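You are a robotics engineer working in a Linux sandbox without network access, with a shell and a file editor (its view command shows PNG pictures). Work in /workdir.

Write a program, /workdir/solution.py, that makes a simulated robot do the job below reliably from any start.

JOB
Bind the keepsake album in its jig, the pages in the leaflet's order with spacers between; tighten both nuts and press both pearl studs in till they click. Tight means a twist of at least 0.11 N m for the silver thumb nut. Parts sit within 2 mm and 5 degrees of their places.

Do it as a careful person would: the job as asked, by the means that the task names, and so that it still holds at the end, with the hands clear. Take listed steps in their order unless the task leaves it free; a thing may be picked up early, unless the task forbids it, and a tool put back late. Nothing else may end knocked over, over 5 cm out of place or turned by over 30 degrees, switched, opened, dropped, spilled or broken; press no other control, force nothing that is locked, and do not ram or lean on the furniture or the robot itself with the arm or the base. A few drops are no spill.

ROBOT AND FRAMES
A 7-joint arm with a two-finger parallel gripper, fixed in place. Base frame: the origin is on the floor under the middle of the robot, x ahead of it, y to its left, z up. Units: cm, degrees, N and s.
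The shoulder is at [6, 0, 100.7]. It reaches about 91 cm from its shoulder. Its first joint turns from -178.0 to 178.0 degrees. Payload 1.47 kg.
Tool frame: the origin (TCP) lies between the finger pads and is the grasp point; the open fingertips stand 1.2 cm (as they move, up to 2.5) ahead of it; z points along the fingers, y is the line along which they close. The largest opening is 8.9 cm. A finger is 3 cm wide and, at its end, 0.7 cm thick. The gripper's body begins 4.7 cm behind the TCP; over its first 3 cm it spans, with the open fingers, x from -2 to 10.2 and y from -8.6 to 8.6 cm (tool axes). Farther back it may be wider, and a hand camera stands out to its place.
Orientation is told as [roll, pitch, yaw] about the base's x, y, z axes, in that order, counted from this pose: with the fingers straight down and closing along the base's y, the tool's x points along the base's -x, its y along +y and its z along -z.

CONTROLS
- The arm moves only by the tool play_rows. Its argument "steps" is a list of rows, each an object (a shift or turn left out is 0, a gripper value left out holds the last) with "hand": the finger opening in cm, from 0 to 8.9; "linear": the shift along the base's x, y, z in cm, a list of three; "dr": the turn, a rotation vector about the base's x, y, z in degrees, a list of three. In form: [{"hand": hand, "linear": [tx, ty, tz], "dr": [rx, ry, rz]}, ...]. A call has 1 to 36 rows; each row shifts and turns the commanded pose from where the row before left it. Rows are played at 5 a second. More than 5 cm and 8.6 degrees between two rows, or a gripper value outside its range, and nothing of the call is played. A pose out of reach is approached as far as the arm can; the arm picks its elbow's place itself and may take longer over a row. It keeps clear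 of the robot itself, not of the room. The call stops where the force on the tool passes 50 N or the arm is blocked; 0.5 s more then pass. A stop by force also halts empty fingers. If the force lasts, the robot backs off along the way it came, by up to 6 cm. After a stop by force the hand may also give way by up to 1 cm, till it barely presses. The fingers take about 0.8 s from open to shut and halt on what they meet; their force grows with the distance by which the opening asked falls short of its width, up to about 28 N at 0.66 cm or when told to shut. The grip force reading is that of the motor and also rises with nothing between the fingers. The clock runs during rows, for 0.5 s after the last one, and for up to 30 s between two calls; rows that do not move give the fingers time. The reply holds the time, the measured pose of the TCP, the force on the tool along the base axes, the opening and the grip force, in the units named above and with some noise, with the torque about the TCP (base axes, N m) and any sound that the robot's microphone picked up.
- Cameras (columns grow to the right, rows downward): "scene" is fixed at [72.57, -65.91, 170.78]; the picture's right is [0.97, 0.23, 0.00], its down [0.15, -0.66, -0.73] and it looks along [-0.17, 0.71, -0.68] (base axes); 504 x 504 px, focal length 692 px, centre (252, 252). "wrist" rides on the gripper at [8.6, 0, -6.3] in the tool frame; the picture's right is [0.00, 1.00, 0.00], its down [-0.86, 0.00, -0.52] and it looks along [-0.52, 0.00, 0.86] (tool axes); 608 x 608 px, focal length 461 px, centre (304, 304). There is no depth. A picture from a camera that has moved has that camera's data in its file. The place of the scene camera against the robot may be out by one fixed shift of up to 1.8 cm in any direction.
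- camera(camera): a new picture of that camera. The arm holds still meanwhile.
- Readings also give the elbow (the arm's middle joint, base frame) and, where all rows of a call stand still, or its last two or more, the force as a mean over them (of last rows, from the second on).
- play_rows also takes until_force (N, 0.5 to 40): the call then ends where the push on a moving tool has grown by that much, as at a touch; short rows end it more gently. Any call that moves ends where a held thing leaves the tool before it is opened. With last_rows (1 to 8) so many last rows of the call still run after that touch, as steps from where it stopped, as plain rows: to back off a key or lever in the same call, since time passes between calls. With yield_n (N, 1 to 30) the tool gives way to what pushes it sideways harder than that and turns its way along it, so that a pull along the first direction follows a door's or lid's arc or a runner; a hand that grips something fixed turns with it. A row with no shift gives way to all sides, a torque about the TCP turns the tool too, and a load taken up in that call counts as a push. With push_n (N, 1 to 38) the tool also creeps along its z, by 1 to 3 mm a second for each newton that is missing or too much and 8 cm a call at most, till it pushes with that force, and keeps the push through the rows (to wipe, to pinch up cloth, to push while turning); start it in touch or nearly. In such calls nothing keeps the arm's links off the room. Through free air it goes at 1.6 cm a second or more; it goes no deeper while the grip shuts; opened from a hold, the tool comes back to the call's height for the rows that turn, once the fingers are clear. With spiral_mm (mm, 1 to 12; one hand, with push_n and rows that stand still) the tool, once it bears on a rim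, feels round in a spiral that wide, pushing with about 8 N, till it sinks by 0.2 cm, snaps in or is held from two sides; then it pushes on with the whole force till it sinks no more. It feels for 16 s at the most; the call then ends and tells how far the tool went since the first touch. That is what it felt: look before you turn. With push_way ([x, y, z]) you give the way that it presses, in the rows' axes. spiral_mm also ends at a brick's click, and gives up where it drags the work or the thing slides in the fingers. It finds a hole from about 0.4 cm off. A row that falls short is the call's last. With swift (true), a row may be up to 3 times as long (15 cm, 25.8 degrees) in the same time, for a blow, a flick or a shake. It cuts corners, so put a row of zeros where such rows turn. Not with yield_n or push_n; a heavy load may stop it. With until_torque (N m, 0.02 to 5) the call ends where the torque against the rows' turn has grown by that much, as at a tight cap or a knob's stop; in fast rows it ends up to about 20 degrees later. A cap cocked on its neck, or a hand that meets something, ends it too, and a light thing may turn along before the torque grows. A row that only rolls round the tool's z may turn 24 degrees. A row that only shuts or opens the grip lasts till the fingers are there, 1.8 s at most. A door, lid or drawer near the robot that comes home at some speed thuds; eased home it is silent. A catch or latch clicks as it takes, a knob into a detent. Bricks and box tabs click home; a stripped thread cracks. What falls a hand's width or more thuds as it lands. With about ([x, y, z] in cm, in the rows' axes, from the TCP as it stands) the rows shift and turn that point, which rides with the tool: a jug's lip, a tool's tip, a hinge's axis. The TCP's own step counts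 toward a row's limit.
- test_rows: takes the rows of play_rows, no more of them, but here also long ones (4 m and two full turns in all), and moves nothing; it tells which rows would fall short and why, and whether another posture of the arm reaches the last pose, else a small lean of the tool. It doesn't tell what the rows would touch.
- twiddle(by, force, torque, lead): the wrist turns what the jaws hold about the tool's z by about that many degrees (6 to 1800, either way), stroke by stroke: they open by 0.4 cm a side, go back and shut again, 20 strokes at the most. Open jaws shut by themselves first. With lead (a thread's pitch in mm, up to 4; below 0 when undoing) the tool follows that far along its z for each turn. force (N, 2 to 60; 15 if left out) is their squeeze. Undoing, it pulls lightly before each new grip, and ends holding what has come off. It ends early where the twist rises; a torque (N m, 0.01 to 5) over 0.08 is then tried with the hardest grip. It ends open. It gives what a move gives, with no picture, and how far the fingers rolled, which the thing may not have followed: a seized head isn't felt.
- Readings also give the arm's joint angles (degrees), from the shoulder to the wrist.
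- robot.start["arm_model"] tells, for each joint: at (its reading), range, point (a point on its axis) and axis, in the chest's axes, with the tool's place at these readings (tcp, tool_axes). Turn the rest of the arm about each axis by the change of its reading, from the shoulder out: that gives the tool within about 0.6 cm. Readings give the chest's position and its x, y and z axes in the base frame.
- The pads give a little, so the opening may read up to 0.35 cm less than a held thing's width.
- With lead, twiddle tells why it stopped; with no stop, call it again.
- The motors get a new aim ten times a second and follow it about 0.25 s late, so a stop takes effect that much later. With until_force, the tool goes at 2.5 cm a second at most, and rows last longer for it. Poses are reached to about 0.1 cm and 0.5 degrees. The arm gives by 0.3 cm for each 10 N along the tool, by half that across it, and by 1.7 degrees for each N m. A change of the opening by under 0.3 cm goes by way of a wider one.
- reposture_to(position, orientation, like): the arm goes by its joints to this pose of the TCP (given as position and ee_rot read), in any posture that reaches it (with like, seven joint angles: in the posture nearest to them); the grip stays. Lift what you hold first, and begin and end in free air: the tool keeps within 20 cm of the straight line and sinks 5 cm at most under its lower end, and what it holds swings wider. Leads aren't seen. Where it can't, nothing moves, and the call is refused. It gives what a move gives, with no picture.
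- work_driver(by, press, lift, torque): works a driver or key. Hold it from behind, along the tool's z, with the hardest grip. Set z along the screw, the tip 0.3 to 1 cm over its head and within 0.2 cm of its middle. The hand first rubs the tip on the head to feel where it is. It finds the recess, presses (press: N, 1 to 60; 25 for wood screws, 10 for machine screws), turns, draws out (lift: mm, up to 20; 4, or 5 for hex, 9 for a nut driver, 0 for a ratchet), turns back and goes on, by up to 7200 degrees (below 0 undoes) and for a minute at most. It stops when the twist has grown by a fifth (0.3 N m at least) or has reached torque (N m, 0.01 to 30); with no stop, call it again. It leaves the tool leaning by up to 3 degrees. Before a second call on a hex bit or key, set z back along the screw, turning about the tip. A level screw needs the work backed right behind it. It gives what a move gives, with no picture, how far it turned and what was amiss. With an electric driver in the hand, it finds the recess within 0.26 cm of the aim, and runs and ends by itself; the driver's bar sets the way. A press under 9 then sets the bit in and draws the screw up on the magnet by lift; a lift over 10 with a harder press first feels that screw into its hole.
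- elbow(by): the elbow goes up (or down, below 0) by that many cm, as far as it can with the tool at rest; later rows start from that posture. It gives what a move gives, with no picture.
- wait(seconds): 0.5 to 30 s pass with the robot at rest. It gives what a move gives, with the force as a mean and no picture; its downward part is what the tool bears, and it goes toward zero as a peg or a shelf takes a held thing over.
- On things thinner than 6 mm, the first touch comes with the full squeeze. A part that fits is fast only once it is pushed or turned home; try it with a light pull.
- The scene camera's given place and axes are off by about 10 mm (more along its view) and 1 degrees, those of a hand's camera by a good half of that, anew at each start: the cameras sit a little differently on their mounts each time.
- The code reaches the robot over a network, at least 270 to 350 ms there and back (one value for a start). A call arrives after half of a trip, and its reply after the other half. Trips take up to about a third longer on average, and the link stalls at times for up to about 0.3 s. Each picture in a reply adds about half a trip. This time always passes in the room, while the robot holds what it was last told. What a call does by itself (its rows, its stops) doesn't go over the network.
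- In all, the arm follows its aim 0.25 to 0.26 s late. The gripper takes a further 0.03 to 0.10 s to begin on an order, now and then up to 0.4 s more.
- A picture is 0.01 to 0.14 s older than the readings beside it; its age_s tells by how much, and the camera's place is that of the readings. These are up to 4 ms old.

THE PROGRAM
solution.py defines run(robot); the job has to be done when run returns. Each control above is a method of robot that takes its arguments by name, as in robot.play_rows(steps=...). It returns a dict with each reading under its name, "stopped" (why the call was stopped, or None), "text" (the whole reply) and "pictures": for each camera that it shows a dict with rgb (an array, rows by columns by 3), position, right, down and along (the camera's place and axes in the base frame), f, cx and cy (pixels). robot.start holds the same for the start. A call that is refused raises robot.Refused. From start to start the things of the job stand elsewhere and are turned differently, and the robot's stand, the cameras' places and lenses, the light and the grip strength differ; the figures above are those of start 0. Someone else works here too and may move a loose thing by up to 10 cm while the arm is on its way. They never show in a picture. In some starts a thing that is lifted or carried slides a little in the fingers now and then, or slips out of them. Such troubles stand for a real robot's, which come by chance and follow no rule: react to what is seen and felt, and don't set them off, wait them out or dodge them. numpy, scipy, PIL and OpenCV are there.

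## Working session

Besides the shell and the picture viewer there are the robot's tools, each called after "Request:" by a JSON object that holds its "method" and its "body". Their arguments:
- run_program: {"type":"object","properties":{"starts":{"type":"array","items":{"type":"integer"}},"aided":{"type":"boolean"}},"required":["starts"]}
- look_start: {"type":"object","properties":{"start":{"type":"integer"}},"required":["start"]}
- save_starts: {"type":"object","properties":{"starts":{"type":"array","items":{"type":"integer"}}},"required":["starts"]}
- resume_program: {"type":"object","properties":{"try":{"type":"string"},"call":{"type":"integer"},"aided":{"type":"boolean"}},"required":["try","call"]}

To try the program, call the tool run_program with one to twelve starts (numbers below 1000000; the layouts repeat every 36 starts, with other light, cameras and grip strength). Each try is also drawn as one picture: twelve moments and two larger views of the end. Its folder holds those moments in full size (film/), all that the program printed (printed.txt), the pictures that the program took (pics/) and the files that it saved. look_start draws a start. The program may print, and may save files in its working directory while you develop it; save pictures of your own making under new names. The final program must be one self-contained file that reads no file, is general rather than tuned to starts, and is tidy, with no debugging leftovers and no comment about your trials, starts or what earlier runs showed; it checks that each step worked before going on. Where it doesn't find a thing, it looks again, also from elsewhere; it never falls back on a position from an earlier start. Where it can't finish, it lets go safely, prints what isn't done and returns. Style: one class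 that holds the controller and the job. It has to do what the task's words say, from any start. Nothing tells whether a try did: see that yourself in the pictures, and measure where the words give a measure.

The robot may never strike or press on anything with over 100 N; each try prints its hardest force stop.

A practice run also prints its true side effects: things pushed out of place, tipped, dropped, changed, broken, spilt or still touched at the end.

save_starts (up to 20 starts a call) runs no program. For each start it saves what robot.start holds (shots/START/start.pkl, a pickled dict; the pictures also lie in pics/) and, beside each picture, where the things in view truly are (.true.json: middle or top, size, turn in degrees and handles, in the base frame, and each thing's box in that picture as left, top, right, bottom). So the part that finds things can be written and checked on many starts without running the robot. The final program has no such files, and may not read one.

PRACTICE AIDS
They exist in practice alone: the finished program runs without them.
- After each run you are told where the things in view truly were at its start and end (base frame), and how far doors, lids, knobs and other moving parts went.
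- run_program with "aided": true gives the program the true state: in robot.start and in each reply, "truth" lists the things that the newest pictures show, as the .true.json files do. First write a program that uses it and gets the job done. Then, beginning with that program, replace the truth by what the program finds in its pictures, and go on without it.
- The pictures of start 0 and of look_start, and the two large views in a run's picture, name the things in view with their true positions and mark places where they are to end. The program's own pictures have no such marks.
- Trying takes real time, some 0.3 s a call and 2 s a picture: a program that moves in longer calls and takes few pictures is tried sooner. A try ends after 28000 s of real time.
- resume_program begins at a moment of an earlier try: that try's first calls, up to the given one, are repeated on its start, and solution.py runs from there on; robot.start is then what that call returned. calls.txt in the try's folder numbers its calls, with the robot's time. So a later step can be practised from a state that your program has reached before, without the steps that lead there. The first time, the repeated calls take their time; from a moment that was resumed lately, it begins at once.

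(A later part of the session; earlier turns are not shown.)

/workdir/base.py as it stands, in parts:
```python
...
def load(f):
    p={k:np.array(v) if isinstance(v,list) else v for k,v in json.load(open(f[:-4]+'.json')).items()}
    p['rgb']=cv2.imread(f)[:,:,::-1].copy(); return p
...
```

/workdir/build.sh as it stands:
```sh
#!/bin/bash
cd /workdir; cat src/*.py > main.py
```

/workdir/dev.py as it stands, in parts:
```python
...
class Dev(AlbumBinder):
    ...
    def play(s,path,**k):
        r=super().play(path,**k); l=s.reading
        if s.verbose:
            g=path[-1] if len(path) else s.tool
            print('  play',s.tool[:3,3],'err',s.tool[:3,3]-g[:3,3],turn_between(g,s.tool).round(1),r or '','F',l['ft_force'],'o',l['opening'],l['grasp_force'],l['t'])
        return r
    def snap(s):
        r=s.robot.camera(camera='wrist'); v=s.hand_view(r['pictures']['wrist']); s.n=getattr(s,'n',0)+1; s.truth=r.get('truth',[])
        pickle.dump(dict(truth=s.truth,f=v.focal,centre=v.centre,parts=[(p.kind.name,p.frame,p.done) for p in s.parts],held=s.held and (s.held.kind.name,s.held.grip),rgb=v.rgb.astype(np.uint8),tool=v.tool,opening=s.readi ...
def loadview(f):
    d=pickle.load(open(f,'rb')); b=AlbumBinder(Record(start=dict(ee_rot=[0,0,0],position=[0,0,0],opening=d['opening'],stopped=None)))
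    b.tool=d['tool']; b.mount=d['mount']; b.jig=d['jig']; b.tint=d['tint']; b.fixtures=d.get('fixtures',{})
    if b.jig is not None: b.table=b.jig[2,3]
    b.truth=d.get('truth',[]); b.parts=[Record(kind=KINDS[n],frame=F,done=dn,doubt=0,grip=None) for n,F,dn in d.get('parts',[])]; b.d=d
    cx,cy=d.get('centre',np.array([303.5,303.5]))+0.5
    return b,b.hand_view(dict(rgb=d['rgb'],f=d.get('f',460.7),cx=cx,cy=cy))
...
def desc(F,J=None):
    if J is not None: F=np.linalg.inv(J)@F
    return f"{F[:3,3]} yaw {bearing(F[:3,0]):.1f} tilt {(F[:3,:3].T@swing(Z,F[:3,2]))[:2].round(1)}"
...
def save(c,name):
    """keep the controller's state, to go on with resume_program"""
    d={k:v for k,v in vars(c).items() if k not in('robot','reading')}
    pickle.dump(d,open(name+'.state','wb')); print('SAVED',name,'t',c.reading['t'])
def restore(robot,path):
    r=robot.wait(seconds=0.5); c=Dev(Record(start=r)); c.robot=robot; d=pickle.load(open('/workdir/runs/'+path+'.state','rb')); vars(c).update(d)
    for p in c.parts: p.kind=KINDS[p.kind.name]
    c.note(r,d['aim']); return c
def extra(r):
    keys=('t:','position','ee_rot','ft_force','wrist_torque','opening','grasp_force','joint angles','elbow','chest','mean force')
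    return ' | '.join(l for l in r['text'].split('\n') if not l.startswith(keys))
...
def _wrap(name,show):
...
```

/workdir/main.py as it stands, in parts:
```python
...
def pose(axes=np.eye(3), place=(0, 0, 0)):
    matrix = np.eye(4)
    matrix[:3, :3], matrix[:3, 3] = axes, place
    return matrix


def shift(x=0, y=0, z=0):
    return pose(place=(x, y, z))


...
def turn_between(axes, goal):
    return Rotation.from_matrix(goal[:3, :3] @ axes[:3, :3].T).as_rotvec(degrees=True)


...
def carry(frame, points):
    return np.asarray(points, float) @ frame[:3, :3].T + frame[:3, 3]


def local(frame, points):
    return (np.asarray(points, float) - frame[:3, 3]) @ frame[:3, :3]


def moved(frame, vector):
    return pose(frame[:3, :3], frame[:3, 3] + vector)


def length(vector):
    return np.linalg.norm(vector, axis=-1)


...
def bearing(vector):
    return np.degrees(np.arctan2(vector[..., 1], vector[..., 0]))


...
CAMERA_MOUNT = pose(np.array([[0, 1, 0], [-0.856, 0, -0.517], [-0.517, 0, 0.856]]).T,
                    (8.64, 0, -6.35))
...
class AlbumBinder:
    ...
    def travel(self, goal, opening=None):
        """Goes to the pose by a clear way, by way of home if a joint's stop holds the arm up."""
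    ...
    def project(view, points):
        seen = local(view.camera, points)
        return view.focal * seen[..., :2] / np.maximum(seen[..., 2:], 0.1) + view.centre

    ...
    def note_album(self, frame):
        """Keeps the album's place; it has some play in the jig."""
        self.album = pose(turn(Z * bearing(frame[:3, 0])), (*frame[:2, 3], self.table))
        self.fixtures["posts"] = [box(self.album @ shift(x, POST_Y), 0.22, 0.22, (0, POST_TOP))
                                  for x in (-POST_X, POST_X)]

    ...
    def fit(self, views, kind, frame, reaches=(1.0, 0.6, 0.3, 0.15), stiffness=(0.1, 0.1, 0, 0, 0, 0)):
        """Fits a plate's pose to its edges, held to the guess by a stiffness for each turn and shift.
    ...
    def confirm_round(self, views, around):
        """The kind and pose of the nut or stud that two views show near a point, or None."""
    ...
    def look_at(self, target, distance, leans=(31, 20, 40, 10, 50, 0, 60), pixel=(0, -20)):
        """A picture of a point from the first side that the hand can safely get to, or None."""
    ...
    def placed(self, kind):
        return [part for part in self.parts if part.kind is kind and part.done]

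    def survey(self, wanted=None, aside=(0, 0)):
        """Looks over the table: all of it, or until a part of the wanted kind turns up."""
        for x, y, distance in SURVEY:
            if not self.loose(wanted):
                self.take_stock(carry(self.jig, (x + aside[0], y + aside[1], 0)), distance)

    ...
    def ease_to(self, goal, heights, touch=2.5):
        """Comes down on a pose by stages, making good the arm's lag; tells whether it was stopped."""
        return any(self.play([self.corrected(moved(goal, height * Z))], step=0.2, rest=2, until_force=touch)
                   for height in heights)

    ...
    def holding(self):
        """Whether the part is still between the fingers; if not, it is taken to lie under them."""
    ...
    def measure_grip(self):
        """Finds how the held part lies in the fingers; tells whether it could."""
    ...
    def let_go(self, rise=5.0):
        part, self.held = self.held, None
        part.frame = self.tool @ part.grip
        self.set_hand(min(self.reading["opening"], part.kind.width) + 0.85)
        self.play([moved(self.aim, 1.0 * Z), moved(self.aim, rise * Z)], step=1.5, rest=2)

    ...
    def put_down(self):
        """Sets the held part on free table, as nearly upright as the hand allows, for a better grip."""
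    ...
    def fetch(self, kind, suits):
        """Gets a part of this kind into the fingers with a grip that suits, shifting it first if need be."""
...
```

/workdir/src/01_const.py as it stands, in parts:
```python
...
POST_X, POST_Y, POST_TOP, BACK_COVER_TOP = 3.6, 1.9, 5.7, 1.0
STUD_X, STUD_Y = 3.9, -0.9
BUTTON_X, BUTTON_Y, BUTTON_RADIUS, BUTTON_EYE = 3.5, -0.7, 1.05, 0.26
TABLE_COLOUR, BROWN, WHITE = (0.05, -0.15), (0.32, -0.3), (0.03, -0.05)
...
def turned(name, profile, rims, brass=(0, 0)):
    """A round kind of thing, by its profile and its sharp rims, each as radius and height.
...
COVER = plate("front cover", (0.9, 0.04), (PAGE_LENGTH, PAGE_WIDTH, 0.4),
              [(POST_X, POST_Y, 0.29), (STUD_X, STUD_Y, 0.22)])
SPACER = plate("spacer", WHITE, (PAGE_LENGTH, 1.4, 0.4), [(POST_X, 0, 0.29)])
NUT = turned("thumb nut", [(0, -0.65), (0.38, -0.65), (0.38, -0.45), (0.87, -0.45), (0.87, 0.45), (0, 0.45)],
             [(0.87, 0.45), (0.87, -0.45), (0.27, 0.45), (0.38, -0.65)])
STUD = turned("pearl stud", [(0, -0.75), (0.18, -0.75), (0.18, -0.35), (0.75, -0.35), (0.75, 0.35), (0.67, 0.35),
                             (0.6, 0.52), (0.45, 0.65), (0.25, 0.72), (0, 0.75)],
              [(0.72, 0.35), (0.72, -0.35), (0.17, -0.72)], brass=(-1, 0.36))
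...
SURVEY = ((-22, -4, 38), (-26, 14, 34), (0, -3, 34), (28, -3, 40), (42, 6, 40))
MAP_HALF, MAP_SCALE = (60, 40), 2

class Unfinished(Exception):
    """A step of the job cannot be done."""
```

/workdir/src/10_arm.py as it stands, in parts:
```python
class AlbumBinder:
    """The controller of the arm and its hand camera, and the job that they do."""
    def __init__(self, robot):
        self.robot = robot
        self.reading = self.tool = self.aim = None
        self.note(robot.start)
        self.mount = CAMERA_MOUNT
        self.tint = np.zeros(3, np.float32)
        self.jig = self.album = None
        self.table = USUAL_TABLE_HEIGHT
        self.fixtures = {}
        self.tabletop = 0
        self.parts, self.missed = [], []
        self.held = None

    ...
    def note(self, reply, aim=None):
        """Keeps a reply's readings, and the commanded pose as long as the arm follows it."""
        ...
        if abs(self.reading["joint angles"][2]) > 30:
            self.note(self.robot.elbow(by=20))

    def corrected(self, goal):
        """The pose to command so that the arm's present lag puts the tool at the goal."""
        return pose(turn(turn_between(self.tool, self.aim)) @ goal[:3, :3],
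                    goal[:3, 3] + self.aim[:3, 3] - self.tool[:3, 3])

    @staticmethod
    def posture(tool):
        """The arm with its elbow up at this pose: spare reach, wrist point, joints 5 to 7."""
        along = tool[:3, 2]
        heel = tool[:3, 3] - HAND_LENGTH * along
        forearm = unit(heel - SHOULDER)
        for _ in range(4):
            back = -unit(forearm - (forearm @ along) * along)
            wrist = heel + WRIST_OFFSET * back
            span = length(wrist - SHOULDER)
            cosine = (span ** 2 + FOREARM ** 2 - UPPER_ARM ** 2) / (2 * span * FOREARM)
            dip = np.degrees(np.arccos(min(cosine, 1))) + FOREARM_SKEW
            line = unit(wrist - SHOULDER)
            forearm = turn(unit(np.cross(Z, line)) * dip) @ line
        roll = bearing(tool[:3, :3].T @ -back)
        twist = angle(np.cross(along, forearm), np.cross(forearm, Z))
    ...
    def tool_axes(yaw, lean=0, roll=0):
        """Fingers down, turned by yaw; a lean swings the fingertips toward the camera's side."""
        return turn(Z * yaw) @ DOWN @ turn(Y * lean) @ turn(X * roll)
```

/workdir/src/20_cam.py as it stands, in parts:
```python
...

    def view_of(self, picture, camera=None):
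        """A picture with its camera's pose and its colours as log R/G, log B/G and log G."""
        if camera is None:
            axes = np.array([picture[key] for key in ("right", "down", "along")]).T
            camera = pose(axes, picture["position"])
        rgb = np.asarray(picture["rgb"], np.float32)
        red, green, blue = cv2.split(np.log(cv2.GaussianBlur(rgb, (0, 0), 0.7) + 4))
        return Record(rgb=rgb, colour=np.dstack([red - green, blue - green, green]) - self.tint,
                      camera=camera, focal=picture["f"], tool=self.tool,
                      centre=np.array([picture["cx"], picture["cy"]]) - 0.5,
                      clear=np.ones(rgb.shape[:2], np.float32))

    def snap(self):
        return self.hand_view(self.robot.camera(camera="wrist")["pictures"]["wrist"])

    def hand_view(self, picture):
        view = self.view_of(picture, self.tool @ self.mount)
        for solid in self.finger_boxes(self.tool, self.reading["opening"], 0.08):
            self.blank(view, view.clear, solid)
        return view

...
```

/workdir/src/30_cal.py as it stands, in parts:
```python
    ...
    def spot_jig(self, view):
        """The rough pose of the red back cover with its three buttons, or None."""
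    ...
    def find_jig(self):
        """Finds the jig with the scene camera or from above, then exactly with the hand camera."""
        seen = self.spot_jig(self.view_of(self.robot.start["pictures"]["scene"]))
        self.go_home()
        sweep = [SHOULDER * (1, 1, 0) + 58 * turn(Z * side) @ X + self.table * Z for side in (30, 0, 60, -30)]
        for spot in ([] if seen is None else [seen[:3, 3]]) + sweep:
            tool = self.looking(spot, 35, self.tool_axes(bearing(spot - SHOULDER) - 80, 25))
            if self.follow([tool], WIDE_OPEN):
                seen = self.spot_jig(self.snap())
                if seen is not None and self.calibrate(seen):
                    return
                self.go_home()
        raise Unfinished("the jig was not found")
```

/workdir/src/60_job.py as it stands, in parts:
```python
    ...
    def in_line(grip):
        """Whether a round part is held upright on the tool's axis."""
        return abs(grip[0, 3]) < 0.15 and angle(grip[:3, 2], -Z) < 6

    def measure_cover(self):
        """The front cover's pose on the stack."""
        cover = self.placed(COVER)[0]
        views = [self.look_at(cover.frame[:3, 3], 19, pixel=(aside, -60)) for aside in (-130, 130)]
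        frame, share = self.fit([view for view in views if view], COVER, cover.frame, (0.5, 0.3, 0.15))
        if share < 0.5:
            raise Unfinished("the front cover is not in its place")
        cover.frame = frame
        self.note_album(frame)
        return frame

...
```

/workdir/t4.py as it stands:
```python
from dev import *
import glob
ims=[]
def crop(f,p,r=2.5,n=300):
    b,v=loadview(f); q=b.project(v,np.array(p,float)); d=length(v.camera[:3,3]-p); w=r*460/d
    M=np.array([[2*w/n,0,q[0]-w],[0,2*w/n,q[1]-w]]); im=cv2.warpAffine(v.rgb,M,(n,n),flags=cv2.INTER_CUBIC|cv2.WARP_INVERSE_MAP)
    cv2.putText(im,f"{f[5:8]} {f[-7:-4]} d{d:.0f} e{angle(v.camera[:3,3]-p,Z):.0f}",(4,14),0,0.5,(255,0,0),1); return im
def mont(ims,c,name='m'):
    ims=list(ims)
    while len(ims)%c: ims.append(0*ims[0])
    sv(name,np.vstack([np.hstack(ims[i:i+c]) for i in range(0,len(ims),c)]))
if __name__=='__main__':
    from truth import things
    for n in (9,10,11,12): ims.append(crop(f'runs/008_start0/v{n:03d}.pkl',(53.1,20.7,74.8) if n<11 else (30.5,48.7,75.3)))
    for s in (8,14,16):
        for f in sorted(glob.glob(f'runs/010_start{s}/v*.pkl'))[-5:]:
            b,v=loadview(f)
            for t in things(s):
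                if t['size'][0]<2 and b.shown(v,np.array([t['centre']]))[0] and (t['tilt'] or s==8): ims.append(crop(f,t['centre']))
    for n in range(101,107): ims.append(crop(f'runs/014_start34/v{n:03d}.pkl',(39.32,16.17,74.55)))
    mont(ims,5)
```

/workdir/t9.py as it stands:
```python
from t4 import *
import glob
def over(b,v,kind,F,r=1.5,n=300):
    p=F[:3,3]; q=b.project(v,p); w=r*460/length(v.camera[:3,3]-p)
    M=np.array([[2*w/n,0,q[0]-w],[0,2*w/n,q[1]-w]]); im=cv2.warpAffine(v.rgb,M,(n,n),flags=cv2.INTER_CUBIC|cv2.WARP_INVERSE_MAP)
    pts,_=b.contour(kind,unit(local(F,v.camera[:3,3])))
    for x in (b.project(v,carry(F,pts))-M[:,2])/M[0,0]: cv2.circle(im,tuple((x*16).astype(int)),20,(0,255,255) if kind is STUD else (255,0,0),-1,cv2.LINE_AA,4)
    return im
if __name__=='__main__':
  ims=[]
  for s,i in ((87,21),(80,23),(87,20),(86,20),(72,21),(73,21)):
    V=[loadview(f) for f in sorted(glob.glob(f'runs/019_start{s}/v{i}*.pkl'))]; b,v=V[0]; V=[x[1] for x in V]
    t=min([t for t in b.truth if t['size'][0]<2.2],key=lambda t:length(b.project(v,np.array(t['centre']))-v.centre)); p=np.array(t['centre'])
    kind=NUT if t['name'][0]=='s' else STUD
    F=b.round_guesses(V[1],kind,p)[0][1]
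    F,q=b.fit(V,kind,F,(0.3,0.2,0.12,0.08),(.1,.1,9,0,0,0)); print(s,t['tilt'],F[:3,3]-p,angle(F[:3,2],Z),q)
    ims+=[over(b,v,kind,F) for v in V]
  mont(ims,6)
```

View /workdir/v/m.png

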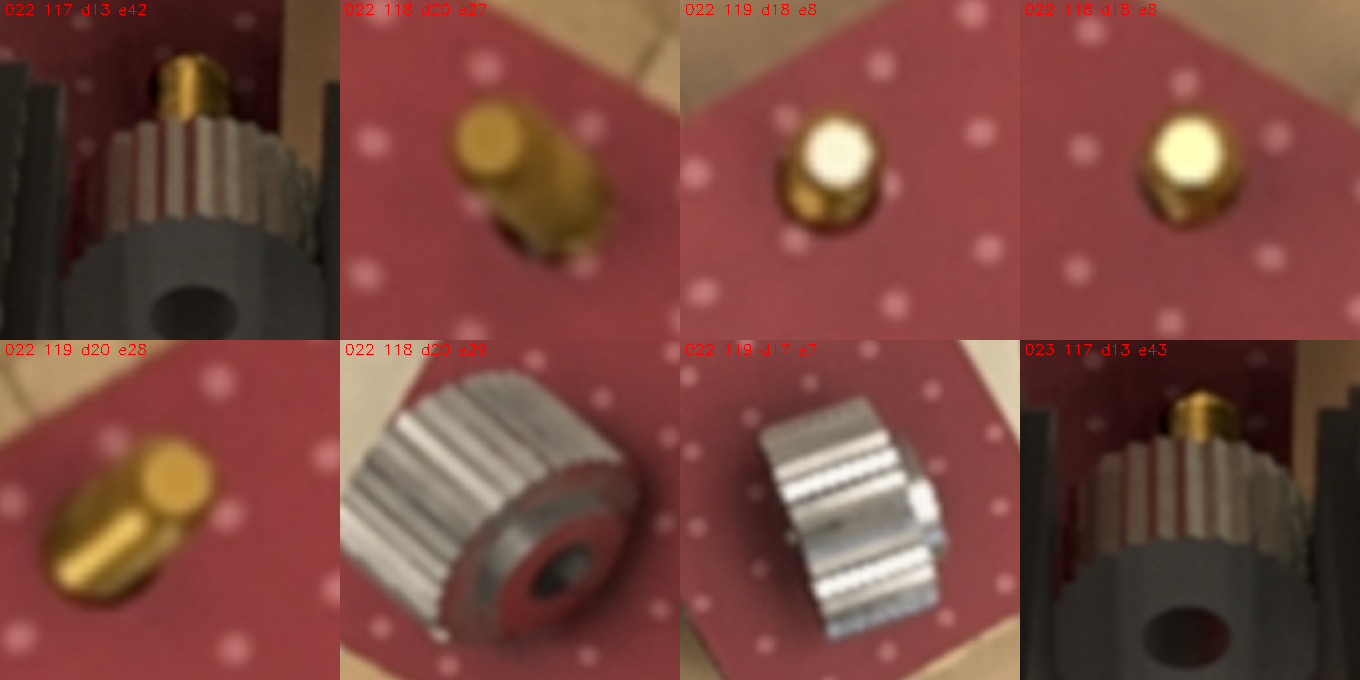

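```bash
cd /workdir; ls runs/022_start34/pics | head; ls runs/022_start34/pics | wc -l; cat runs/022_start34/pics/$(ls runs/022_start34/pics | grep json | sed -n 5p); cat > t13.py <<'E'
from dev import *
import glob,json
js=sorted(glob.glob('runs/022_start34/pics/*wrist.json')); vs=sorted(glob.glob('runs/022_start34/v*.pkl'))
print(len(js),len(vs))
for j,f in list(zip(js[-len(vs):],vs))[:26]:
    d=json.load(open(j)); d=d.get('camera',d); T=pickle.load(open(f,'rb'))['tool']
    C=pose(np.array([d[k] for k in('right','down','along')]).T,d['position']); M=np.linalg.inv(T)@C
    print(f[-8:],M[:3,3],turn_between(CAMERA_MOUNT,M),d.get('age_s'))
E
python t13.py
```

```text
302_wrist.json
302_wrist.png
306_wrist.json
306_wrist.png
308_wrist.json
308_wrist.png
311_wrist.json
311_wrist.png
315_wrist.json
315_wrist.png
136
{"position": [65.01, 5.54, 113.62], "right": [0.7079, -0.7063, 0.0002], "down": [-0.7063, -0.7079, -0.0018], "along": [0.0015, 0.0012, -1.0], "f": 460.7, "cx": 304.0, "cy": 304.0, "age_s": 0.047}68 67
v101.pkl [ 8.55  0.02 -6.44] [-0.03  0.15 -0.11] 0.05
v102.pkl [ 8.58  0.08 -6.39] [-0.05  0.11 -0.11] 0.047
v103.pkl [ 8.57  0.01 -6.42] [-0.02  0.1  -0.16] 0.049
v104.pkl [ 8.58  0.06 -6.4 ] [-0.02  0.04 -0.15] 0.047
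v105.pkl [ 8.57  0.08 -6.38] [-0.03  0.07 -0.09] 0.044
v106.pkl [ 8.54  0.   -6.41] [-0.02  0.04 -0.13] 0.035
v107.pkl [ 8.6   0.09 -6.38] [ 0.07  0.09 -0.12] 0.052
v108.pkl [ 8.57  0.01 -6.43] [-0.07 -0.03 -0.15] 0.043
v109.pkl [ 8.58  0.11 -6.39] [ 0.05  0.16 -0.06] 0.021
v110.pkl [ 8.57  0.08 -6.38] [-0.02  0.11 -0.07] 0.042
v111.pkl [ 8.53  0.05 -6.41] [-0.04  0.03 -0.13] 0.032
v112.pkl [ 8.61  0.09 -6.39] [ 0.03  0.12 -0.12] 0.045
v113.pkl [ 8.56  0.04 -6.44] [ 0.04  0.09 -0.06] 0.05
v114.pkl [ 8.56  0.04 -6.4 ] [-0.02  0.09 -0.16] 0.036
v115.pkl [ 8.57  0.01 -6.41] [-0.06  0.08 -0.13] 0.052
v116.pkl [ 8.53 -0.02 -6.35] [-0.13  0.03 -0.05] 0.024
v117.pkl [ 8.55 -0.12 -6.38] [-0.17 -0.11 -0.1 ] 0.024
v118.pkl [ 8.57 -0.01 -6.41] [-0.06  0.02 -0.11] 0.035
v119.pkl [ 8.59  0.1  -6.4 ] [ 0.05  0.1  -0.11] 0.046
v120.pkl [ 8.56  0.01 -6.44] [-0.06  0.01 -0.12] 0.051
v121.pkl [ 8.57  0.1  -6.45] [ 0.16  0.18 -0.13] 0.045
v122.pkl [ 8.57  0.03 -6.4 ] [-0.    0.1  -0.19] 0.05
v123.pkl [ 8.55 -0.02 -6.4 ] [-0.05 -0.06 -0.17] 0.052
v124.pkl [ 8.61  0.07 -6.4 ] [ 0.    0.09 -0.13] 0.034
v125.pkl [ 8.59  0.03 -6.41] [-0.02  0.09 -0.1 ] 0.038
v126.pkl [ 8.57 -0.04 -6.4 ] [-0.02 -0.03 -0.13] 0.03
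```

```bash
cd /workdir; cat > solution.py <<'E'
import sys; sys.path.insert(0,'/workdir')
from dev import *
np.set_printoptions(precision=3)
def run(robot):
    c=restore(robot,'023_start34/nut'); c.verbose=False; c.n=200; J=c.jig; g=c.goal
    def watch(tag,n=4):
        o=[local(c.aim,c.tool[:3,3])[:3].round(2).tolist()]
        for i in range(n):
            c.note(robot.wait(seconds=0.5),c.aim); o.append(local(c.aim,c.tool[:3,3]).round(2).tolist())
        print(tag,o,turn_between(c.aim,c.tool).round(1))
    watch('rest')
    for d in ((0,0,8),(10,-10,8),(0,0,2.5),(0,0,1.5),(0,0,0.8),(0.1,0,0.8),(0.2,0,0.8),(0.2,0.1,0.8),(0.2,0.2,0.8),(0,0,0.8),(0,0,0.4),(0,0,0.8),(0,0,0.4)):
        c.play([moved(g,d)],rest=2,step=4 if d[2]>2 else 0.2); watch(d)
E
```

```text
(no output)
```

Request:
{"method": "resume_program", "body": {"try": "023_start34", "call": 316, "aided": true}}

```text
start 34: the program ran to its end; ended at 751 s after 70 calls; force stops 0; side effects: album nut is still touched; picture: runs/024_start34/film.png
truly, at the start (base frame, cm): spacer strip middle [27.2, 30.5, 75.8], turned -45.0 degrees; pink page middle [74.6, -1.3, 75.9], turned -33.0 degrees; spacer strip middle [30.0, 33.3, 75.8], turned -45.0 degrees; yellow page middle [67.9, 16.7, 75.9], turned -45.0 degrees; spacer strip middle [32.9, 36.1, 75.8], turned -45.0 degrees; green page middle [65.8, -4.5, 75.9], turned -45.0 degrees; spacer strip middle [35.7, 39.0, 75.8], turned -45.0 degrees; blue page middle [58.9, 15.2, 75.8], turned 141.0 degrees; spacer strip middle [38.5, 41.8, 75.8], turned -45.0 degrees; purple page middle [56.2, 5.2, 75.9], turned -45.0 degrees; spacer strip middle [41.4, 44.6, 75.8], turned -45.0 degrees; front cover middle [79.3, 8.9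, 75.8], turned -45.0 degrees; silver thumb nut middle [52.6, 33.9, 74.5], turned -107.0 degrees; pearl stud middle [42.2, 55.7, 74.8], turned 35.0 degrees; page rest middle [66.8, 6.1, 74.8], turned -45.0 degrees; back cover middle [48.8, 28.7, 77.2], turned -45.0 degrees
truly, at the end (base frame, cm): spacer strip middle [50.1, 30.1, 75.2], turned -45.0 degrees; pink page middle [48.7, 28.8, 75.7], turned -45.0 degrees; spacer strip middle [50.1, 30.1, 75.8], turned -45.0 degrees; yellow page middle [48.7, 28.7, 76.3], turned -45.0 degrees; spacer strip middle [50.1, 30.1, 76.4], turned -45.0 degrees; green page middle [48.7, 28.8, 76.9], turned -45.0 degrees; spacer strip middle [50.1, 30.1, 77.0], turned -45.0 degrees; blue page middle [48.8, 28.7, 77.6], turned -45.0 degrees; spacer strip middle [50.1, 30.1, 77.7], turned -45.0 degrees; purple page middle [48.8, 28.8, 78.2], turned -45.0 degrees; spacer strip middle [50.1, 30.1, 78.3], turned -45.0 degrees; front cover middle [48.7, 28.8, 78.7], turned -45.0 degrees; silver thumb nut middle [47.6, 32.5, 80.4], turned -10.0 degrees; silver thumb nut middle [52.6, 33.9, 74.5], turned -107.0 degrees; back cover middle [48.7, 28.7, 77.2], turned -45.0 degrees; album leaflet middle [65.0, 40.7, 87.3], turned -45.0 degrees
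rest [[-0.08, 0.0, 0.14], [-0.08, 0.01, 0.14], [-0.08, 0.01, 0.14], [-0.08, 0.0, 0.14], [-0.08, 0.01, 0.14]] [-0.2  0.2 -0.2]
(0, 0, 8) [[-0.27, 0.02, 0.21], [-0.27, 0.03, 0.21], [-0.28, 0.03, 0.21], [-0.28, 0.03, 0.21], [-0.28, 0.03, 0.21]] [-0.2  0.2 -0.2]
(10, -10, 8) [[-0.14, 0.12, 0.29], [-0.13, 0.12, 0.3], [-0.13, 0.12, 0.3], [-0.13, 0.12, 0.3], [-0.13, 0.12, 0.3]] [-0.2  0.2 -0.2]
(0, 0, 2.5) [[-0.08, -0.17, 0.37], [-0.1, -0.16, 0.36], [-0.1, -0.16, 0.36], [-0.1, -0.16, 0.36], [-0.1, -0.16, 0.36]] [-0.2  0.2 -0.2]
(0, 0, 1.5) [[-0.04, -0.05, 0.2], [-0.03, -0.05, 0.2], [-0.03, -0.05, 0.2], [-0.04, -0.05, 0.2], [-0.03, -0.05, 0.2]] [-0.2  0.2 -0.2]
(0, 0, 0.8) [[-0.07, -0.02, 0.28], [-0.07, -0.02, 0.28], [-0.07, -0.02, 0.28], [-0.07, -0.02, 0.28], [-0.07, -0.02, 0.28]] [-0.2  0.2 -0.2]
(0.1, 0, 0.8) [[-0.09, -0.0, 0.19], [-0.09, -0.0, 0.19], [-0.09, -0.0, 0.19], [-0.09, -0.0, 0.19], [-0.08, 0.0, 0.19]] [-0.2  0.2 -0.2]
(0.2, 0, 0.8) [[-0.08, -0.02, 0.29], [-0.08, -0.02, 0.29], [-0.07, -0.01, 0.29], [-0.08, -0.02, 0.29], [-0.07, -0.01, 0.29]] [-0.2  0.2 -0.2]
(0.2, 0.1, 0.8) [[-0.06, -0.02, 0.18], [-0.06, -0.02, 0.19], [-0.06, -0.02, 0.19], [-0.06, -0.02, 0.19], [-0.07, -0.02, 0.19]] [-0.2  0.2 -0.2]
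(0.2, 0.2, 0.8) [[-0.14, -0.09, 0.19], [-0.14, -0.09, 0.19], [-0.13, -0.09, 0.19], [-0.14, -0.09, 0.19], [-0.13, -0.09, 0.19]] [-0.2  0.2 -0.2]
(0, 0, 0.8) [[-0.13, -0.03, 0.2], [-0.13, -0.03, 0.21], [-0.13, -0.03, 0.21], [-0.13, -0.03, 0.21], [-0.13, -0.03, 0.21]] [-0.2  0.2 -0.2]
(0, 0, 0.4) [[-0.16, -0.02, 0.28], [-0.16, -0.0, 0.27], [-0.16, -0.0, 0.27], [-0.16, -0.0, 0.27], [-0.16, -0.0, 0.27]] [-0.2  0.2 -0.2]
(0, 0, 0.8) [[-0.06, 0.03, 0.19], [-0.06, 0.03, 0.19], [-0.06, 0.03, 0.19], [-0.06, 0.03, 0.19], [-0.06, 0.03, 0.19]] [-0.2  0.2 -0.2]
(0, 0, 0.4) [[-0.06, 0.05, 0.16], [-0.06, 0.05, 0.15], [-0.06, 0.05, 0.15], [-0.06, 0.05, 0.15], [-0.06, 0.05, 0.15]] [-0.2  0.2 -0.2]
```

```bash
cd /workdir; cat > ed.py <<'E'
def sub(f,a,b):
    f='/workdir/src/'+f if not f.startswith('/') else f
    s=open(f).read(); assert s.count(a)==1,(f,a,s.count(a)); open(f,'w').write(s.replace(a,b))
def cut(f,a,b,new):
    """replace from a up to (not including) b"""
    f='/workdir/src/'+f
    s=open(f).read(); assert s.count(a)==1,(f,a,s.count(a)); i=s.index(a); j=s.index(b,i+1) if b else len(s); open(f,'w').write(s[:i]+new+s[j:])
E
python - <<'E'
from ed import *
sub('20_cam.py','''    def view_of(self, picture, camera=None):
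        """A picture with its camera's pose and its colours as log R/G, log B/G and log G."""
        if camera is None:
            axes = np.array([picture[key] for key in ("right", "down", "along")]).T
            camera = pose(axes, picture["position"])
''','''    @staticmethod
    def camera_of(picture):
        axes = np.array([picture[key] for key in ("right", "down", "along")]).T
        return pose(Rotation.from_matrix(axes).as_matrix(), picture["position"])

    def view_of(self, picture, camera):
        """A picture with its camera's pose and its colours as log R/G, log B/G and log G."""
''')
sub('20_cam.py','''        return self.hand_view(self.robot.camera(camera="wrist")["pictures"]["wrist"])
''','''        """A picture from the hand; it also tells where the tool has settled since the last move."""
        picture = self.robot.camera(camera="wrist")["pictures"]["wrist"]
        self.tool = self.camera_of(picture) @ np.linalg.inv(self.stated_mount)
        return self.hand_view(picture)
''')
sub('30_cal.py','''        seen = self.spot_jig(self.view_of(self.robot.start["pictures"]["scene"]))
''','''        scene = self.robot.start["pictures"]["scene"]
        seen = self.spot_jig(self.view_of(scene, self.camera_of(scene)))
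''')
sub('10_arm.py','''        self.mount = CAMERA_MOUNT
''','''        self.stated_mount = np.linalg.inv(self.tool) @ self.camera_of(robot.start["pictures"]["wrist"])
        self.mount = self.stated_mount
''')
sub('30_cal.py','self.mount = CAMERA_MOUNT','self.mount = self.stated_mount')
sub('01_const.py','''NUT = turned("thumb nut", [(0, -0.65), (0.38, -0.65), (0.38, -0.45), (0.87, -0.45), (0.87, 0.45), (0, 0.45)],
             [(0.87, 0.45), (0.87, -0.45), (0.27, 0.45), (0.38, -0.65)])
''','''NUT = turned("thumb nut", [(0, -0.65), (0.53, -0.65), (0.53, -0.45), (0.87, -0.45), (0.87, 0.45), (0, 0.45)],
             [(0.87, 0.45), (0.87, -0.45), (0.25, 0.45), (0.53, -0.65), (0.25, -0.65)])
POST = turned("post", [(0, -0.7), (0.24, -0.7), (0.24, -0.07), (0.18, 0), (0, 0)], [(0.18, 0)])
''')
sub('/workdir/dev.py','''r=s.robot.camera(camera='wrist'); v=s.hand_view(r['pictures']['wrist']);''','''r=s.robot.camera(camera='wrist'); s.tool=s.camera_of(r['pictures']['wrist'])@np.linalg.inv(s.stated_mount); v=s.hand_view(r['pictures']['wrist']);''')
sub('/workdir/dev.py','''stopped=None)))''','''stopped=None,pictures=dict(wrist=dict(right=X,down=Y,along=Z,position=Z)))))''')
sub('/workdir/dev.py','''r=robot.wait(seconds=0.5); c=Dev(Record(start=r));''','''r=robot.wait(seconds=0.5); r['pictures']=robot.camera(camera='wrist')['pictures']; c=Dev(Record(start=r));''')
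E
./build.sh; cat > t13.py <<'E'
from t9 import *
import glob,json
ims=[]
for run,prs in(('022',((106,107),(118,119))),('023',((106,107),))):
  js=sorted(glob.glob(f'runs/{run}_start34/pics/*wrist.json')); vs=sorted(glob.glob(f'runs/{run}_start34/v*.pkl')); js=js[-len(vs):]
  def cam(j): d=json.load(open(j)); return AlbumBinder.camera_of(d)
  M=np.linalg.inv(pickle.load(open(vs[3],'rb'))['tool'])@cam(js[3])
  for pr in prs:
    V=[]
    for n in pr:
        b,v=loadview(vs[n-101]); v.tool=cam(js[n-101])@np.linalg.inv(M); v.camera=v.tool@b.mount; V.append(v)
    C,q=b.fit(V,COVER,b.jig@shift(0,0,4.9),(0.5,0.3,0.15)); print(desc(C,b.jig),q,b.dbg)
    for s in(-1,1):
        g=b.jig@shift(*local(b.jig,carry(C,(s*POST_X,POST_Y,0)))[:2],POST_TOP)
        F,q=b.fit(V,POST,g,(0.2,0.12,0.08),(9,9,9,1,1,1)); print('  post',local(b.jig,g[:3,3]),local(g,F[:3,3]),round(q,2),b.dbg)
        ims+=[over(b,v,POST,F,0.8,220) for v in V]
mont(ims,6)
E
python t13.py
```

```text
[-0.09 -0.01  5.  ] yaw 0.2 tilt [0.2 0.2] 0.7315789473684211 (array([0.67, 0.58, 0.96, 0.96, 0.72]), np.float64(-0.51))
  post [-3.69  1.87  5.7 ] [0.06 0.05 0.16] 0.9 (array([0.77, 0.89, 1.  , 1.  ]), np.float64(-0.0))
  post [3.51 1.9  5.7 ] [ 0.01 -0.01  0.07] 0.74 (array([0.67, 0.62, 0.8 , 1.  ]), np.float64(-0.01))
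[-0.07  0.03  5.02] yaw -0.1 tilt [-0.  -0.1] 0.7760416666666666 (array([0.85, 0.77, 1.  , 0.75, 0.6 ]), np.float64(-0.67))
  post [-3.67  1.94  5.7 ] [0.05 0.02 0.18] 0.82 (array([0.77, 0.89, 0.89, 0.75]), np.float64(-0.0))
  post [3.53 1.92 5.7 ] [0.   0.02 0.11] 0.89 (array([0.78, 0.82, 1.  , 1.  ]), np.float64(-0.0))
[-0.05 -0.    4.99] yaw 0.1 tilt [0.1 0. ] 0.9421052631578948 (array([1.  , 0.96, 1.  , 1.  , 0.8 ]), np.float64(-0.46))
  post [-3.65  1.89  5.7 ] [0.05 0.05 0.15] 0.97 (array([1. , 0.9, 1. , 1. ]), np.float64(-0.0))
  post [3.55 1.9  5.7 ] [0.02 0.03 0.13] 0.87 (array([0.78, 0.92, 1.  , 0.67]), np.float64(-0.0))
```

View /workdir/v/m.png

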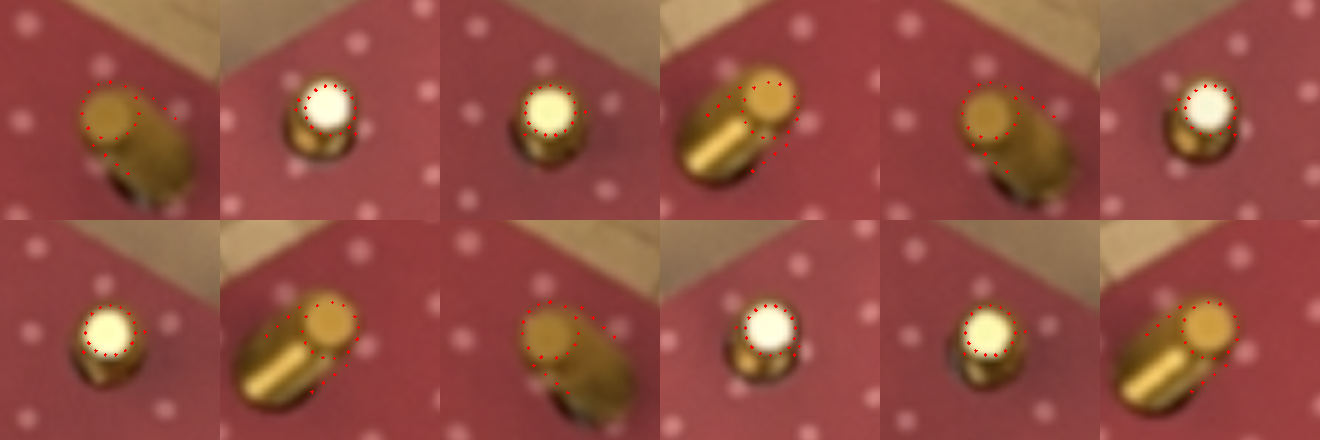

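```bash
cd /workdir; python - <<'E'
from ed import *
cut('60_job.py','    def measure_cover(self)',None,'''    def view_album(self):
        """Two close views of the front cover on the stack, which also tell its pose."""
        cover = self.placed(COVER)[0]
        views = [self.look_at(cover.frame[:3, 3], 18, pixel=(aside, -60)) for aside in (-130, 130)]
        frame, share = self.fit(views, COVER, cover.frame, (0.5, 0.3, 0.15)) if all(views) else (None, 0)
        if share < 0.5:
            raise Unfinished("the front cover is not in its place")
        cover.frame = frame
        self.note_album(frame)
        return views, frame

    def insert(self, kind, mouth, yaw, depth):
        """Fetches a round part and touches down with it around a point until its foot sinks in there.

        Returns the part, still held, or None.
        """
        part = self.fetch(kind, self.in_line)
        above = pose(self.tool_axes(yaw), mouth + 3.6 * Z)
        for probes in PROBES:
            if not (self.travel(above) and self.holding() and self.measure_grip() and self.in_line(part.grip)):
                break
            tool = moved(above, mouth - carry(above @ part.grip, (0, 0, kind.spans[2][0])))
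            for aside in probes:
                self.ease_to(tool @ shift(*aside), (0.7, 0.45, 0.25, -depth - 0.3), 3)
                if not self.holding():
                    return None
                if tool[2, 3] - self.tool[2, 3] > depth / 2:
                    return part
        if self.holding():
            self.put_down()
        return None

    def tighten(self):
        """Turns the nut between the fingers until it resists; tells whether it did."""
        for _ in range(4):
            reason = self.note(self.robot.twiddle(by=1800, force=15, torque=NUT_TORQUE, lead=NUT_LEAD))["stopped"]
            if reason:
                return "torque asked" in reason
        return False

    def fasten(self, x):
        """Screws a nut down on the post at this x."""
        for _ in range(5):
            views, cover = self.view_album()
            guess = pose(place=carry(cover, (x, POST_Y, POST_PROUD)))
            tip, share = self.fit(views, POST, guess, (0.2, 0.12, 0.08), (9, 9, 9, 3, 3, 3))
            part = self.insert(NUT, (tip if share > 0.6 else guess)[:3, 3], bearing(cover[:3, 0]), 0.4)
            if part:
                tight = self.tighten()
                self.let_go()
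                if tight:
                    part.frame, part.done = cover @ shift(x, POST_Y, 0.65), True
                    return
        raise Unfinished("a nut would not go onto its post")
''')
sub('01_const.py','''STUD_X, STUD_Y = 3.9, -0.9
''','''POST_PROUD, NUT_LEAD, NUT_TORQUE = 0.83, 0.8, 0.17
STUD_X, STUD_Y = 3.9, -0.9
''')
sub('01_const.py','''MAP_HALF, MAP_SCALE''','''PROBES = (((0, 0), (0, 0), (0.12, 0), (-0.12, 0)), ((0, 0), (0, 0.12), (0, -0.12), (0.22, 0), (-0.22, 0)),
          ((0.12, 0.12), (-0.12, -0.12), (0.12, -0.12), (-0.12, 0.12)))
MAP_HALF, MAP_SCALE''')
E
cat >> dev.py <<'E'
_wrap('tighten',lambda s,r:f"{r} {local(s.jig,s.tool[:3,3])} {extra(s.reading)[-150:]}")
_wrap('insert',lambda s,r,k,m,y,d:f"{bool(r)} {k.name} mouth {local(s.jig,m)} foot {r and local(s.jig,carry(s.tool@r.grip,(0,0,k.spans[2][0])))}")
_wrap('view_album',lambda s,r:f"{desc(r[1],s.jig)}")
E
./build.sh; python - <<'E'
import sys; sys.path.insert(0,'/workdir')
from dev import *
import glob
for f in sorted(glob.glob('/workdir/runs/019_start*/v101.pkl')):
    d=pickle.load(open(f,'rb')); L=d['fixtures']['leaflet'][0]; print(local(d['jig'],carry(L,(0,-1,1))),round(bearing(L[:3,0])-bearing(d['jig'][:3,0])),end=' ')
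E
cat > solution.py <<'E'
import sys; sys.path.insert(0,'/workdir')
from dev import *
def run(robot):
    c=restore(robot,'012_start34/l4.8'); c.verbose=False; c.n=100; c.tabletop=0; c.missed=[]; J=c.jig; c.note_album(J)
    for p in c.parts:
        if p.kind is COVER: p.frame=J@shift(0,0,4.9); p.done=True
    c.held=None
    c.survey()
    c.fasten(-POST_X); c.fasten(POST_X)
    views,C=c.view_album(); c.note(robot.wait(seconds=0.5),c.aim); save(c,'nuts')
    part=c.insert(STUD,carry(C,(-STUD_X,STUD_Y,0)),bearing(C[:3,0])-90,0.3)
    c.note(robot.wait(seconds=0.5),c.aim); save(c,'stud')
    for f in (6,12,20,28):
        c.play([],rest=8,push_n=f); r=c.reading; print(f,local(J,c.tool[:3,3]),r['ft_force'],extra(r)[:300]); c.measure_grip()
E
```

```text
[ 3.12 10.04  0.14] 0 [ 2.96 10.1   0.28] 0 [ 2.16 10.03  0.16] 1 [ 3.19 10.08  0.45] 0 [3.   9.99 0.13] 0 [1.04 9.68 0.25] -1 [2.88 9.94 0.21] 0 [ 2.98 10.07  0.14] 0 [2.95 9.74 0.02] 0 [ 2.63 10.03  0.18] 0 [4.25 9.16 0.33] 0 [1.6  9.14 0.13] 0 
```

Request:
{"method": "resume_program", "body": {"try": "012_start34", "call": 258, "aided": true}}

```text
start 34: the program crashed; ended at 949 s after 121 calls; force stops 0; side effects: none; picture: runs/025_start34/film.png
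truly, at the start (base frame, cm): spacer strip middle [27.2, 30.5, 75.8], turned -45.0 degrees; pink page middle [74.6, -1.3, 75.9], turned -33.0 degrees; spacer strip middle [30.0, 33.3, 75.8], turned -45.0 degrees; yellow page middle [67.9, 16.7, 75.9], turned -45.0 degrees; spacer strip middle [32.9, 36.1, 75.8], turned -45.0 degrees; green page middle [65.8, -4.5, 75.9], turned -45.0 degrees; spacer strip middle [35.7, 39.0, 75.8], turned -45.0 degrees; blue page middle [58.9, 15.2, 75.8], turned 141.0 degrees; spacer strip middle [38.5, 41.8, 75.8], turned -45.0 degrees; purple page middle [56.2, 5.2, 75.9], turned -45.0 degrees; spacer strip middle [41.4, 44.6, 75.8], turned -45.0 degrees; front cover middle [79.3, 8.9, 75.8], turned -45.0 degrees; silver thumb nut middle [52.6, 33.9, 74.5], turned -107.0 degrees; pearl stud middle [42.2, 55.7, 74.8], turned 35.0 degrees; page rest middle [66.8, 6.1, 74.8], turned -45.0 degrees; back cover middle [48.8, 28.7, 77.2], turned -45.0 degrees
truly, at the end (base frame, cm): pink page middle [48.8, 28.7, 75.7], turned -45.0 degrees; yellow page middle [48.8, 28.7, 76.3], turned -45.0 degrees; green page middle [48.8, 28.7, 77.0], turned -45.0 degrees; blue page middle [48.8, 28.7, 77.6], turned -45.0 degrees; purple page middle [48.8, 28.7, 78.2], turned -45.0 degrees; front cover middle [48.8, 28.8, 78.7], turned -45.0 degrees; silver thumb nut middle [47.6, 32.6, 79.4], turned -90.0 degrees; pearl stud middle [21.7, 44.8, 74.8], turned -30.0 degrees; silver thumb nut middle [52.6, 33.9, 74.5], turned -107.0 degrees; pearl stud middle [42.2, 55.7, 74.8], turned 35.0 degrees; back cover middle [48.8, 28.7, 77.2], turned -45.0 degrees; spacer rest middle [32.1, 39.7, 74.8], turned -45.0 degrees; album leaflet middle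 [65.0, 40.7, 87.3], turned -45.0 degrees; page rest middle [66.8, 6.1, 74.8], turned -45.0 degrees
t_down: [  0.13 -10.17   7.91] lean 1 yaw -105
681 v117 insert: False thumb nut mouth [-3.64  1.87  5.67] foot None
689 v119 view_album: [-0.07 -0.1   4.8 ] yaw -0.1 tilt [-0.1 -0.3]
698 v121 examine: True thumb nut [  0.07 -10.23   0.62] yaw 14.5 tilt [ 2.6 -3. ]
718 v122 grip_at: True thumb nut [  0.07 -10.23   0.62] yaw 14.5 tilt [ 2.6 -3. ] lean 0 yaw -105 d0.40 o1.73 [0.07 0.12 2.17] pitch -1.7 roll -3.5
721 v123 measure_grip: True [ 0.19 -0.    2.16] pitch -0.5 roll -0.0 (array([1., 1., 1., 1.]), np.float64(0.01))
736 v123 put_down: [  0.05 -10.06   7.86] lean 1 yaw -105
736 v123 insert: False thumb nut mouth [-3.66  1.85  5.66] foot None
744 v125 view_album: [-0.07 -0.1   4.84] yaw -0.2 tilt [-0.2 -0.3]
753 v127 examine: True thumb nut [-0.07 -9.97  0.59] yaw 14.4 tilt [ 1.9 -1.3]
772 v128 grip_at: True thumb nut [-0.07 -9.97  0.59] yaw 14.4 tilt [ 1.9 -1.3] lean 0 yaw -105 d0.40 o1.72 [-0.   -0.03  2.06] pitch -1.9 roll -1.7
776 v129 measure_grip: True [ 0.09 -0.    2.  ] pitch -0.5 roll -0.0 (array([1.  , 1.  , 0.85, 0.92]), np.float64(0.01))
785 v129 ease_to: stopped at [-0.02  0.06 -0.37] F [1.0, 0.6, -0.5] stopped in row 6: the force on the tool 
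785 v129 insert: True thumb nut mouth [-3.65  1.83  5.71] foot [-3.65  1.9   5.34]
921 v129 tighten: True [-3.51  2.06  7.68] fingers rolled: 1014.0 | strokes: 8 | stopped: the twist at the wrist rose to the torque asked for
937 v131 view_album: [-0.02  0.06  4.86] yaw 0.0 tilt [-2.9 -0.8]
949 v133 examine: True thumb nut [-0.97  6.47  0.82] yaw -74.6 tilt [ 7.9 14.6]
949 v133 pick: None thumb nut [-0.97  6.47  0.82] yaw -74.6 tilt [ 7.9 14.6]
949 v133 pick: None thumb nut [-0.97  6.47  0.82] yaw -74.6 tilt [ 7.9 14.6]
Traceback (most recent call last):
  File "solution.py", line 9, in run
    c.fasten(-POST_X); c.fasten(POST_X)
                       ~~~~~~~~^^^^^^^^
  File "/workdir/main.py", line 1253, in fasten
    part = self.insert(NUT, (tip if share > 0.6 else guess)[:3, 3], bearing(cover[:3, 0]), 0.4)
  File "/workdir/dev.py", line 47, in f
    r=base(s,*a,**k)
  File "/workdir/main.py", line 1223, in insert
    part = self.fetch(kind, self.in_line)
  File "/workdir/main.py", line 1131, in fetch
    self.drag(part)
    ^^^^^^^^^
AttributeError: 'Dev' object has no attribute 'drag'
```

```bash
cd /workdir; head -n 12 runs/025_start34/printed.txt | cut -c1-200; cat > t14.py <<'E'
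from t9 import *
ims=[]
for pr in((132,133),(120,121),(126,127)):
    V=[loadview(f'runs/025_start34/v{n}.pkl') for n in pr]; b=V[0][0]; V=[x[1] for x in V]
    t=min([t for t in b.truth if t['size'][0]<2.2],key=lambda t:length(b.project(V[0],np.array(t['centre']))-V[0].centre)); p=np.array(t['centre'])
    k,F=b.confirm_round(V,np.r_[p[:2],74.9]); print(t['centre'],F[:3,3],desc(F,b.jig),b.dbg)
    ims+=[over(b,v,k,F) for v in V]
for n in(123,129):
    b,v=loadview(f'runs/025_start34/v{n}.pkl'); part=Record(kind=NUT,grip=b.d['held'][1]); b.held=part; b.snap=lambda:v; b.measure_grip(); print(gd(b.d['held'][1]),gd(part.grip)); ims.append(over(b,v,NUT,b.tool@part.grip))
mont(ims,4)
E
python t14.py
```

```text
548 v107 view_album: [-0.07 -0.09  4.83] yaw -0.1 tilt [ 0.  -0.2]
562 v109 examine: True thumb nut [ -5.78 -16.05   0.58] yaw -12.9 tilt [-3.6 -6.2]
604 v110 grip_at: False thumb nut [ -5.65 -15.97   1.5 ] yaw -12.9 tilt [-3.5 -6.2] lean 10 yaw -120 d0.20 o2.4 [-0.01  0.03  2.3 ] pitch -4.0 roll -4.1
604 v110 pick: False thumb nut [ -5.65 -15.97   1.5 ] yaw -12.9 tilt [-3.5 -6.2]
629 v113 lose: thumb nut was [ -5.65 -15.97   1.5 ] now [[-1.0, 6.4, 0.9], [2.3, -15.5, 0.9]]
629 v113 examine: False thumb nut [ -5.65 -15.97   1.5 ] yaw -12.9 tilt [-3.5 -6.2]
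640 v115 examine: True thumb nut [  2.16 -15.54   0.71] yaw -15.7 tilt [5.8 1.1]
662 v116 grip_at: True thumb nut [  2.16 -15.54   0.71] yaw -15.7 tilt [5.8 1.1] lean 0 yaw -105 d0.40 o1.7 [0.1  0.   2.09] pitch -4.7 roll -3.4
666 v117 measure_grip: True [0.22 0.   2.1 ] pitch -0.7 roll -0.0 (array([1.  , 1.  , 0.92, 1.  ]), np.float64(0.01))
681 v117 put_down: [  0.13 -10.17   7.91] lean 1 yaw -105
681 v117 insert: False thumb nut mouth [-3.64  1.87  5.67] foot None
689 v119 view_album: [-0.07 -0.1   4.8 ] yaw -0.1 tilt [-0.1 -0.3]
[47.6, 32.6, 79.4] [52.62 33.88 74.89] [-0.93  6.47  0.89] yaw -74.3 tilt [14.1 14.5] (array([0.59, 1.  , 0.9 , 0.5 ]), np.float64(-0.01))
[41.6, 21.5, 74.5] [41.53 21.37 74.62] [  0.05 -10.22   0.62] yaw -14.4 tilt [4.1 1. ] (array([0.84, 0.83, 0.88, 0.95]), np.float64(0.02))
[41.7, 21.7, 74.5] [41.63 21.65 74.6 ] [-0.08 -9.95  0.59] yaw 14.5 tilt [ 3.6 -0.8] (array([0.79, 0.72, 0.81, 0.92]), np.float64(0.02))
[0.07 0.12 2.17] pitch -1.7 roll -3.5 [ 0.19 -0.    2.16] pitch -0.5 roll -0.0
[-0.   -0.03  2.06] pitch -1.9 roll -1.7 [ 0.09 -0.    2.  ] pitch -0.5 roll -0.0
```

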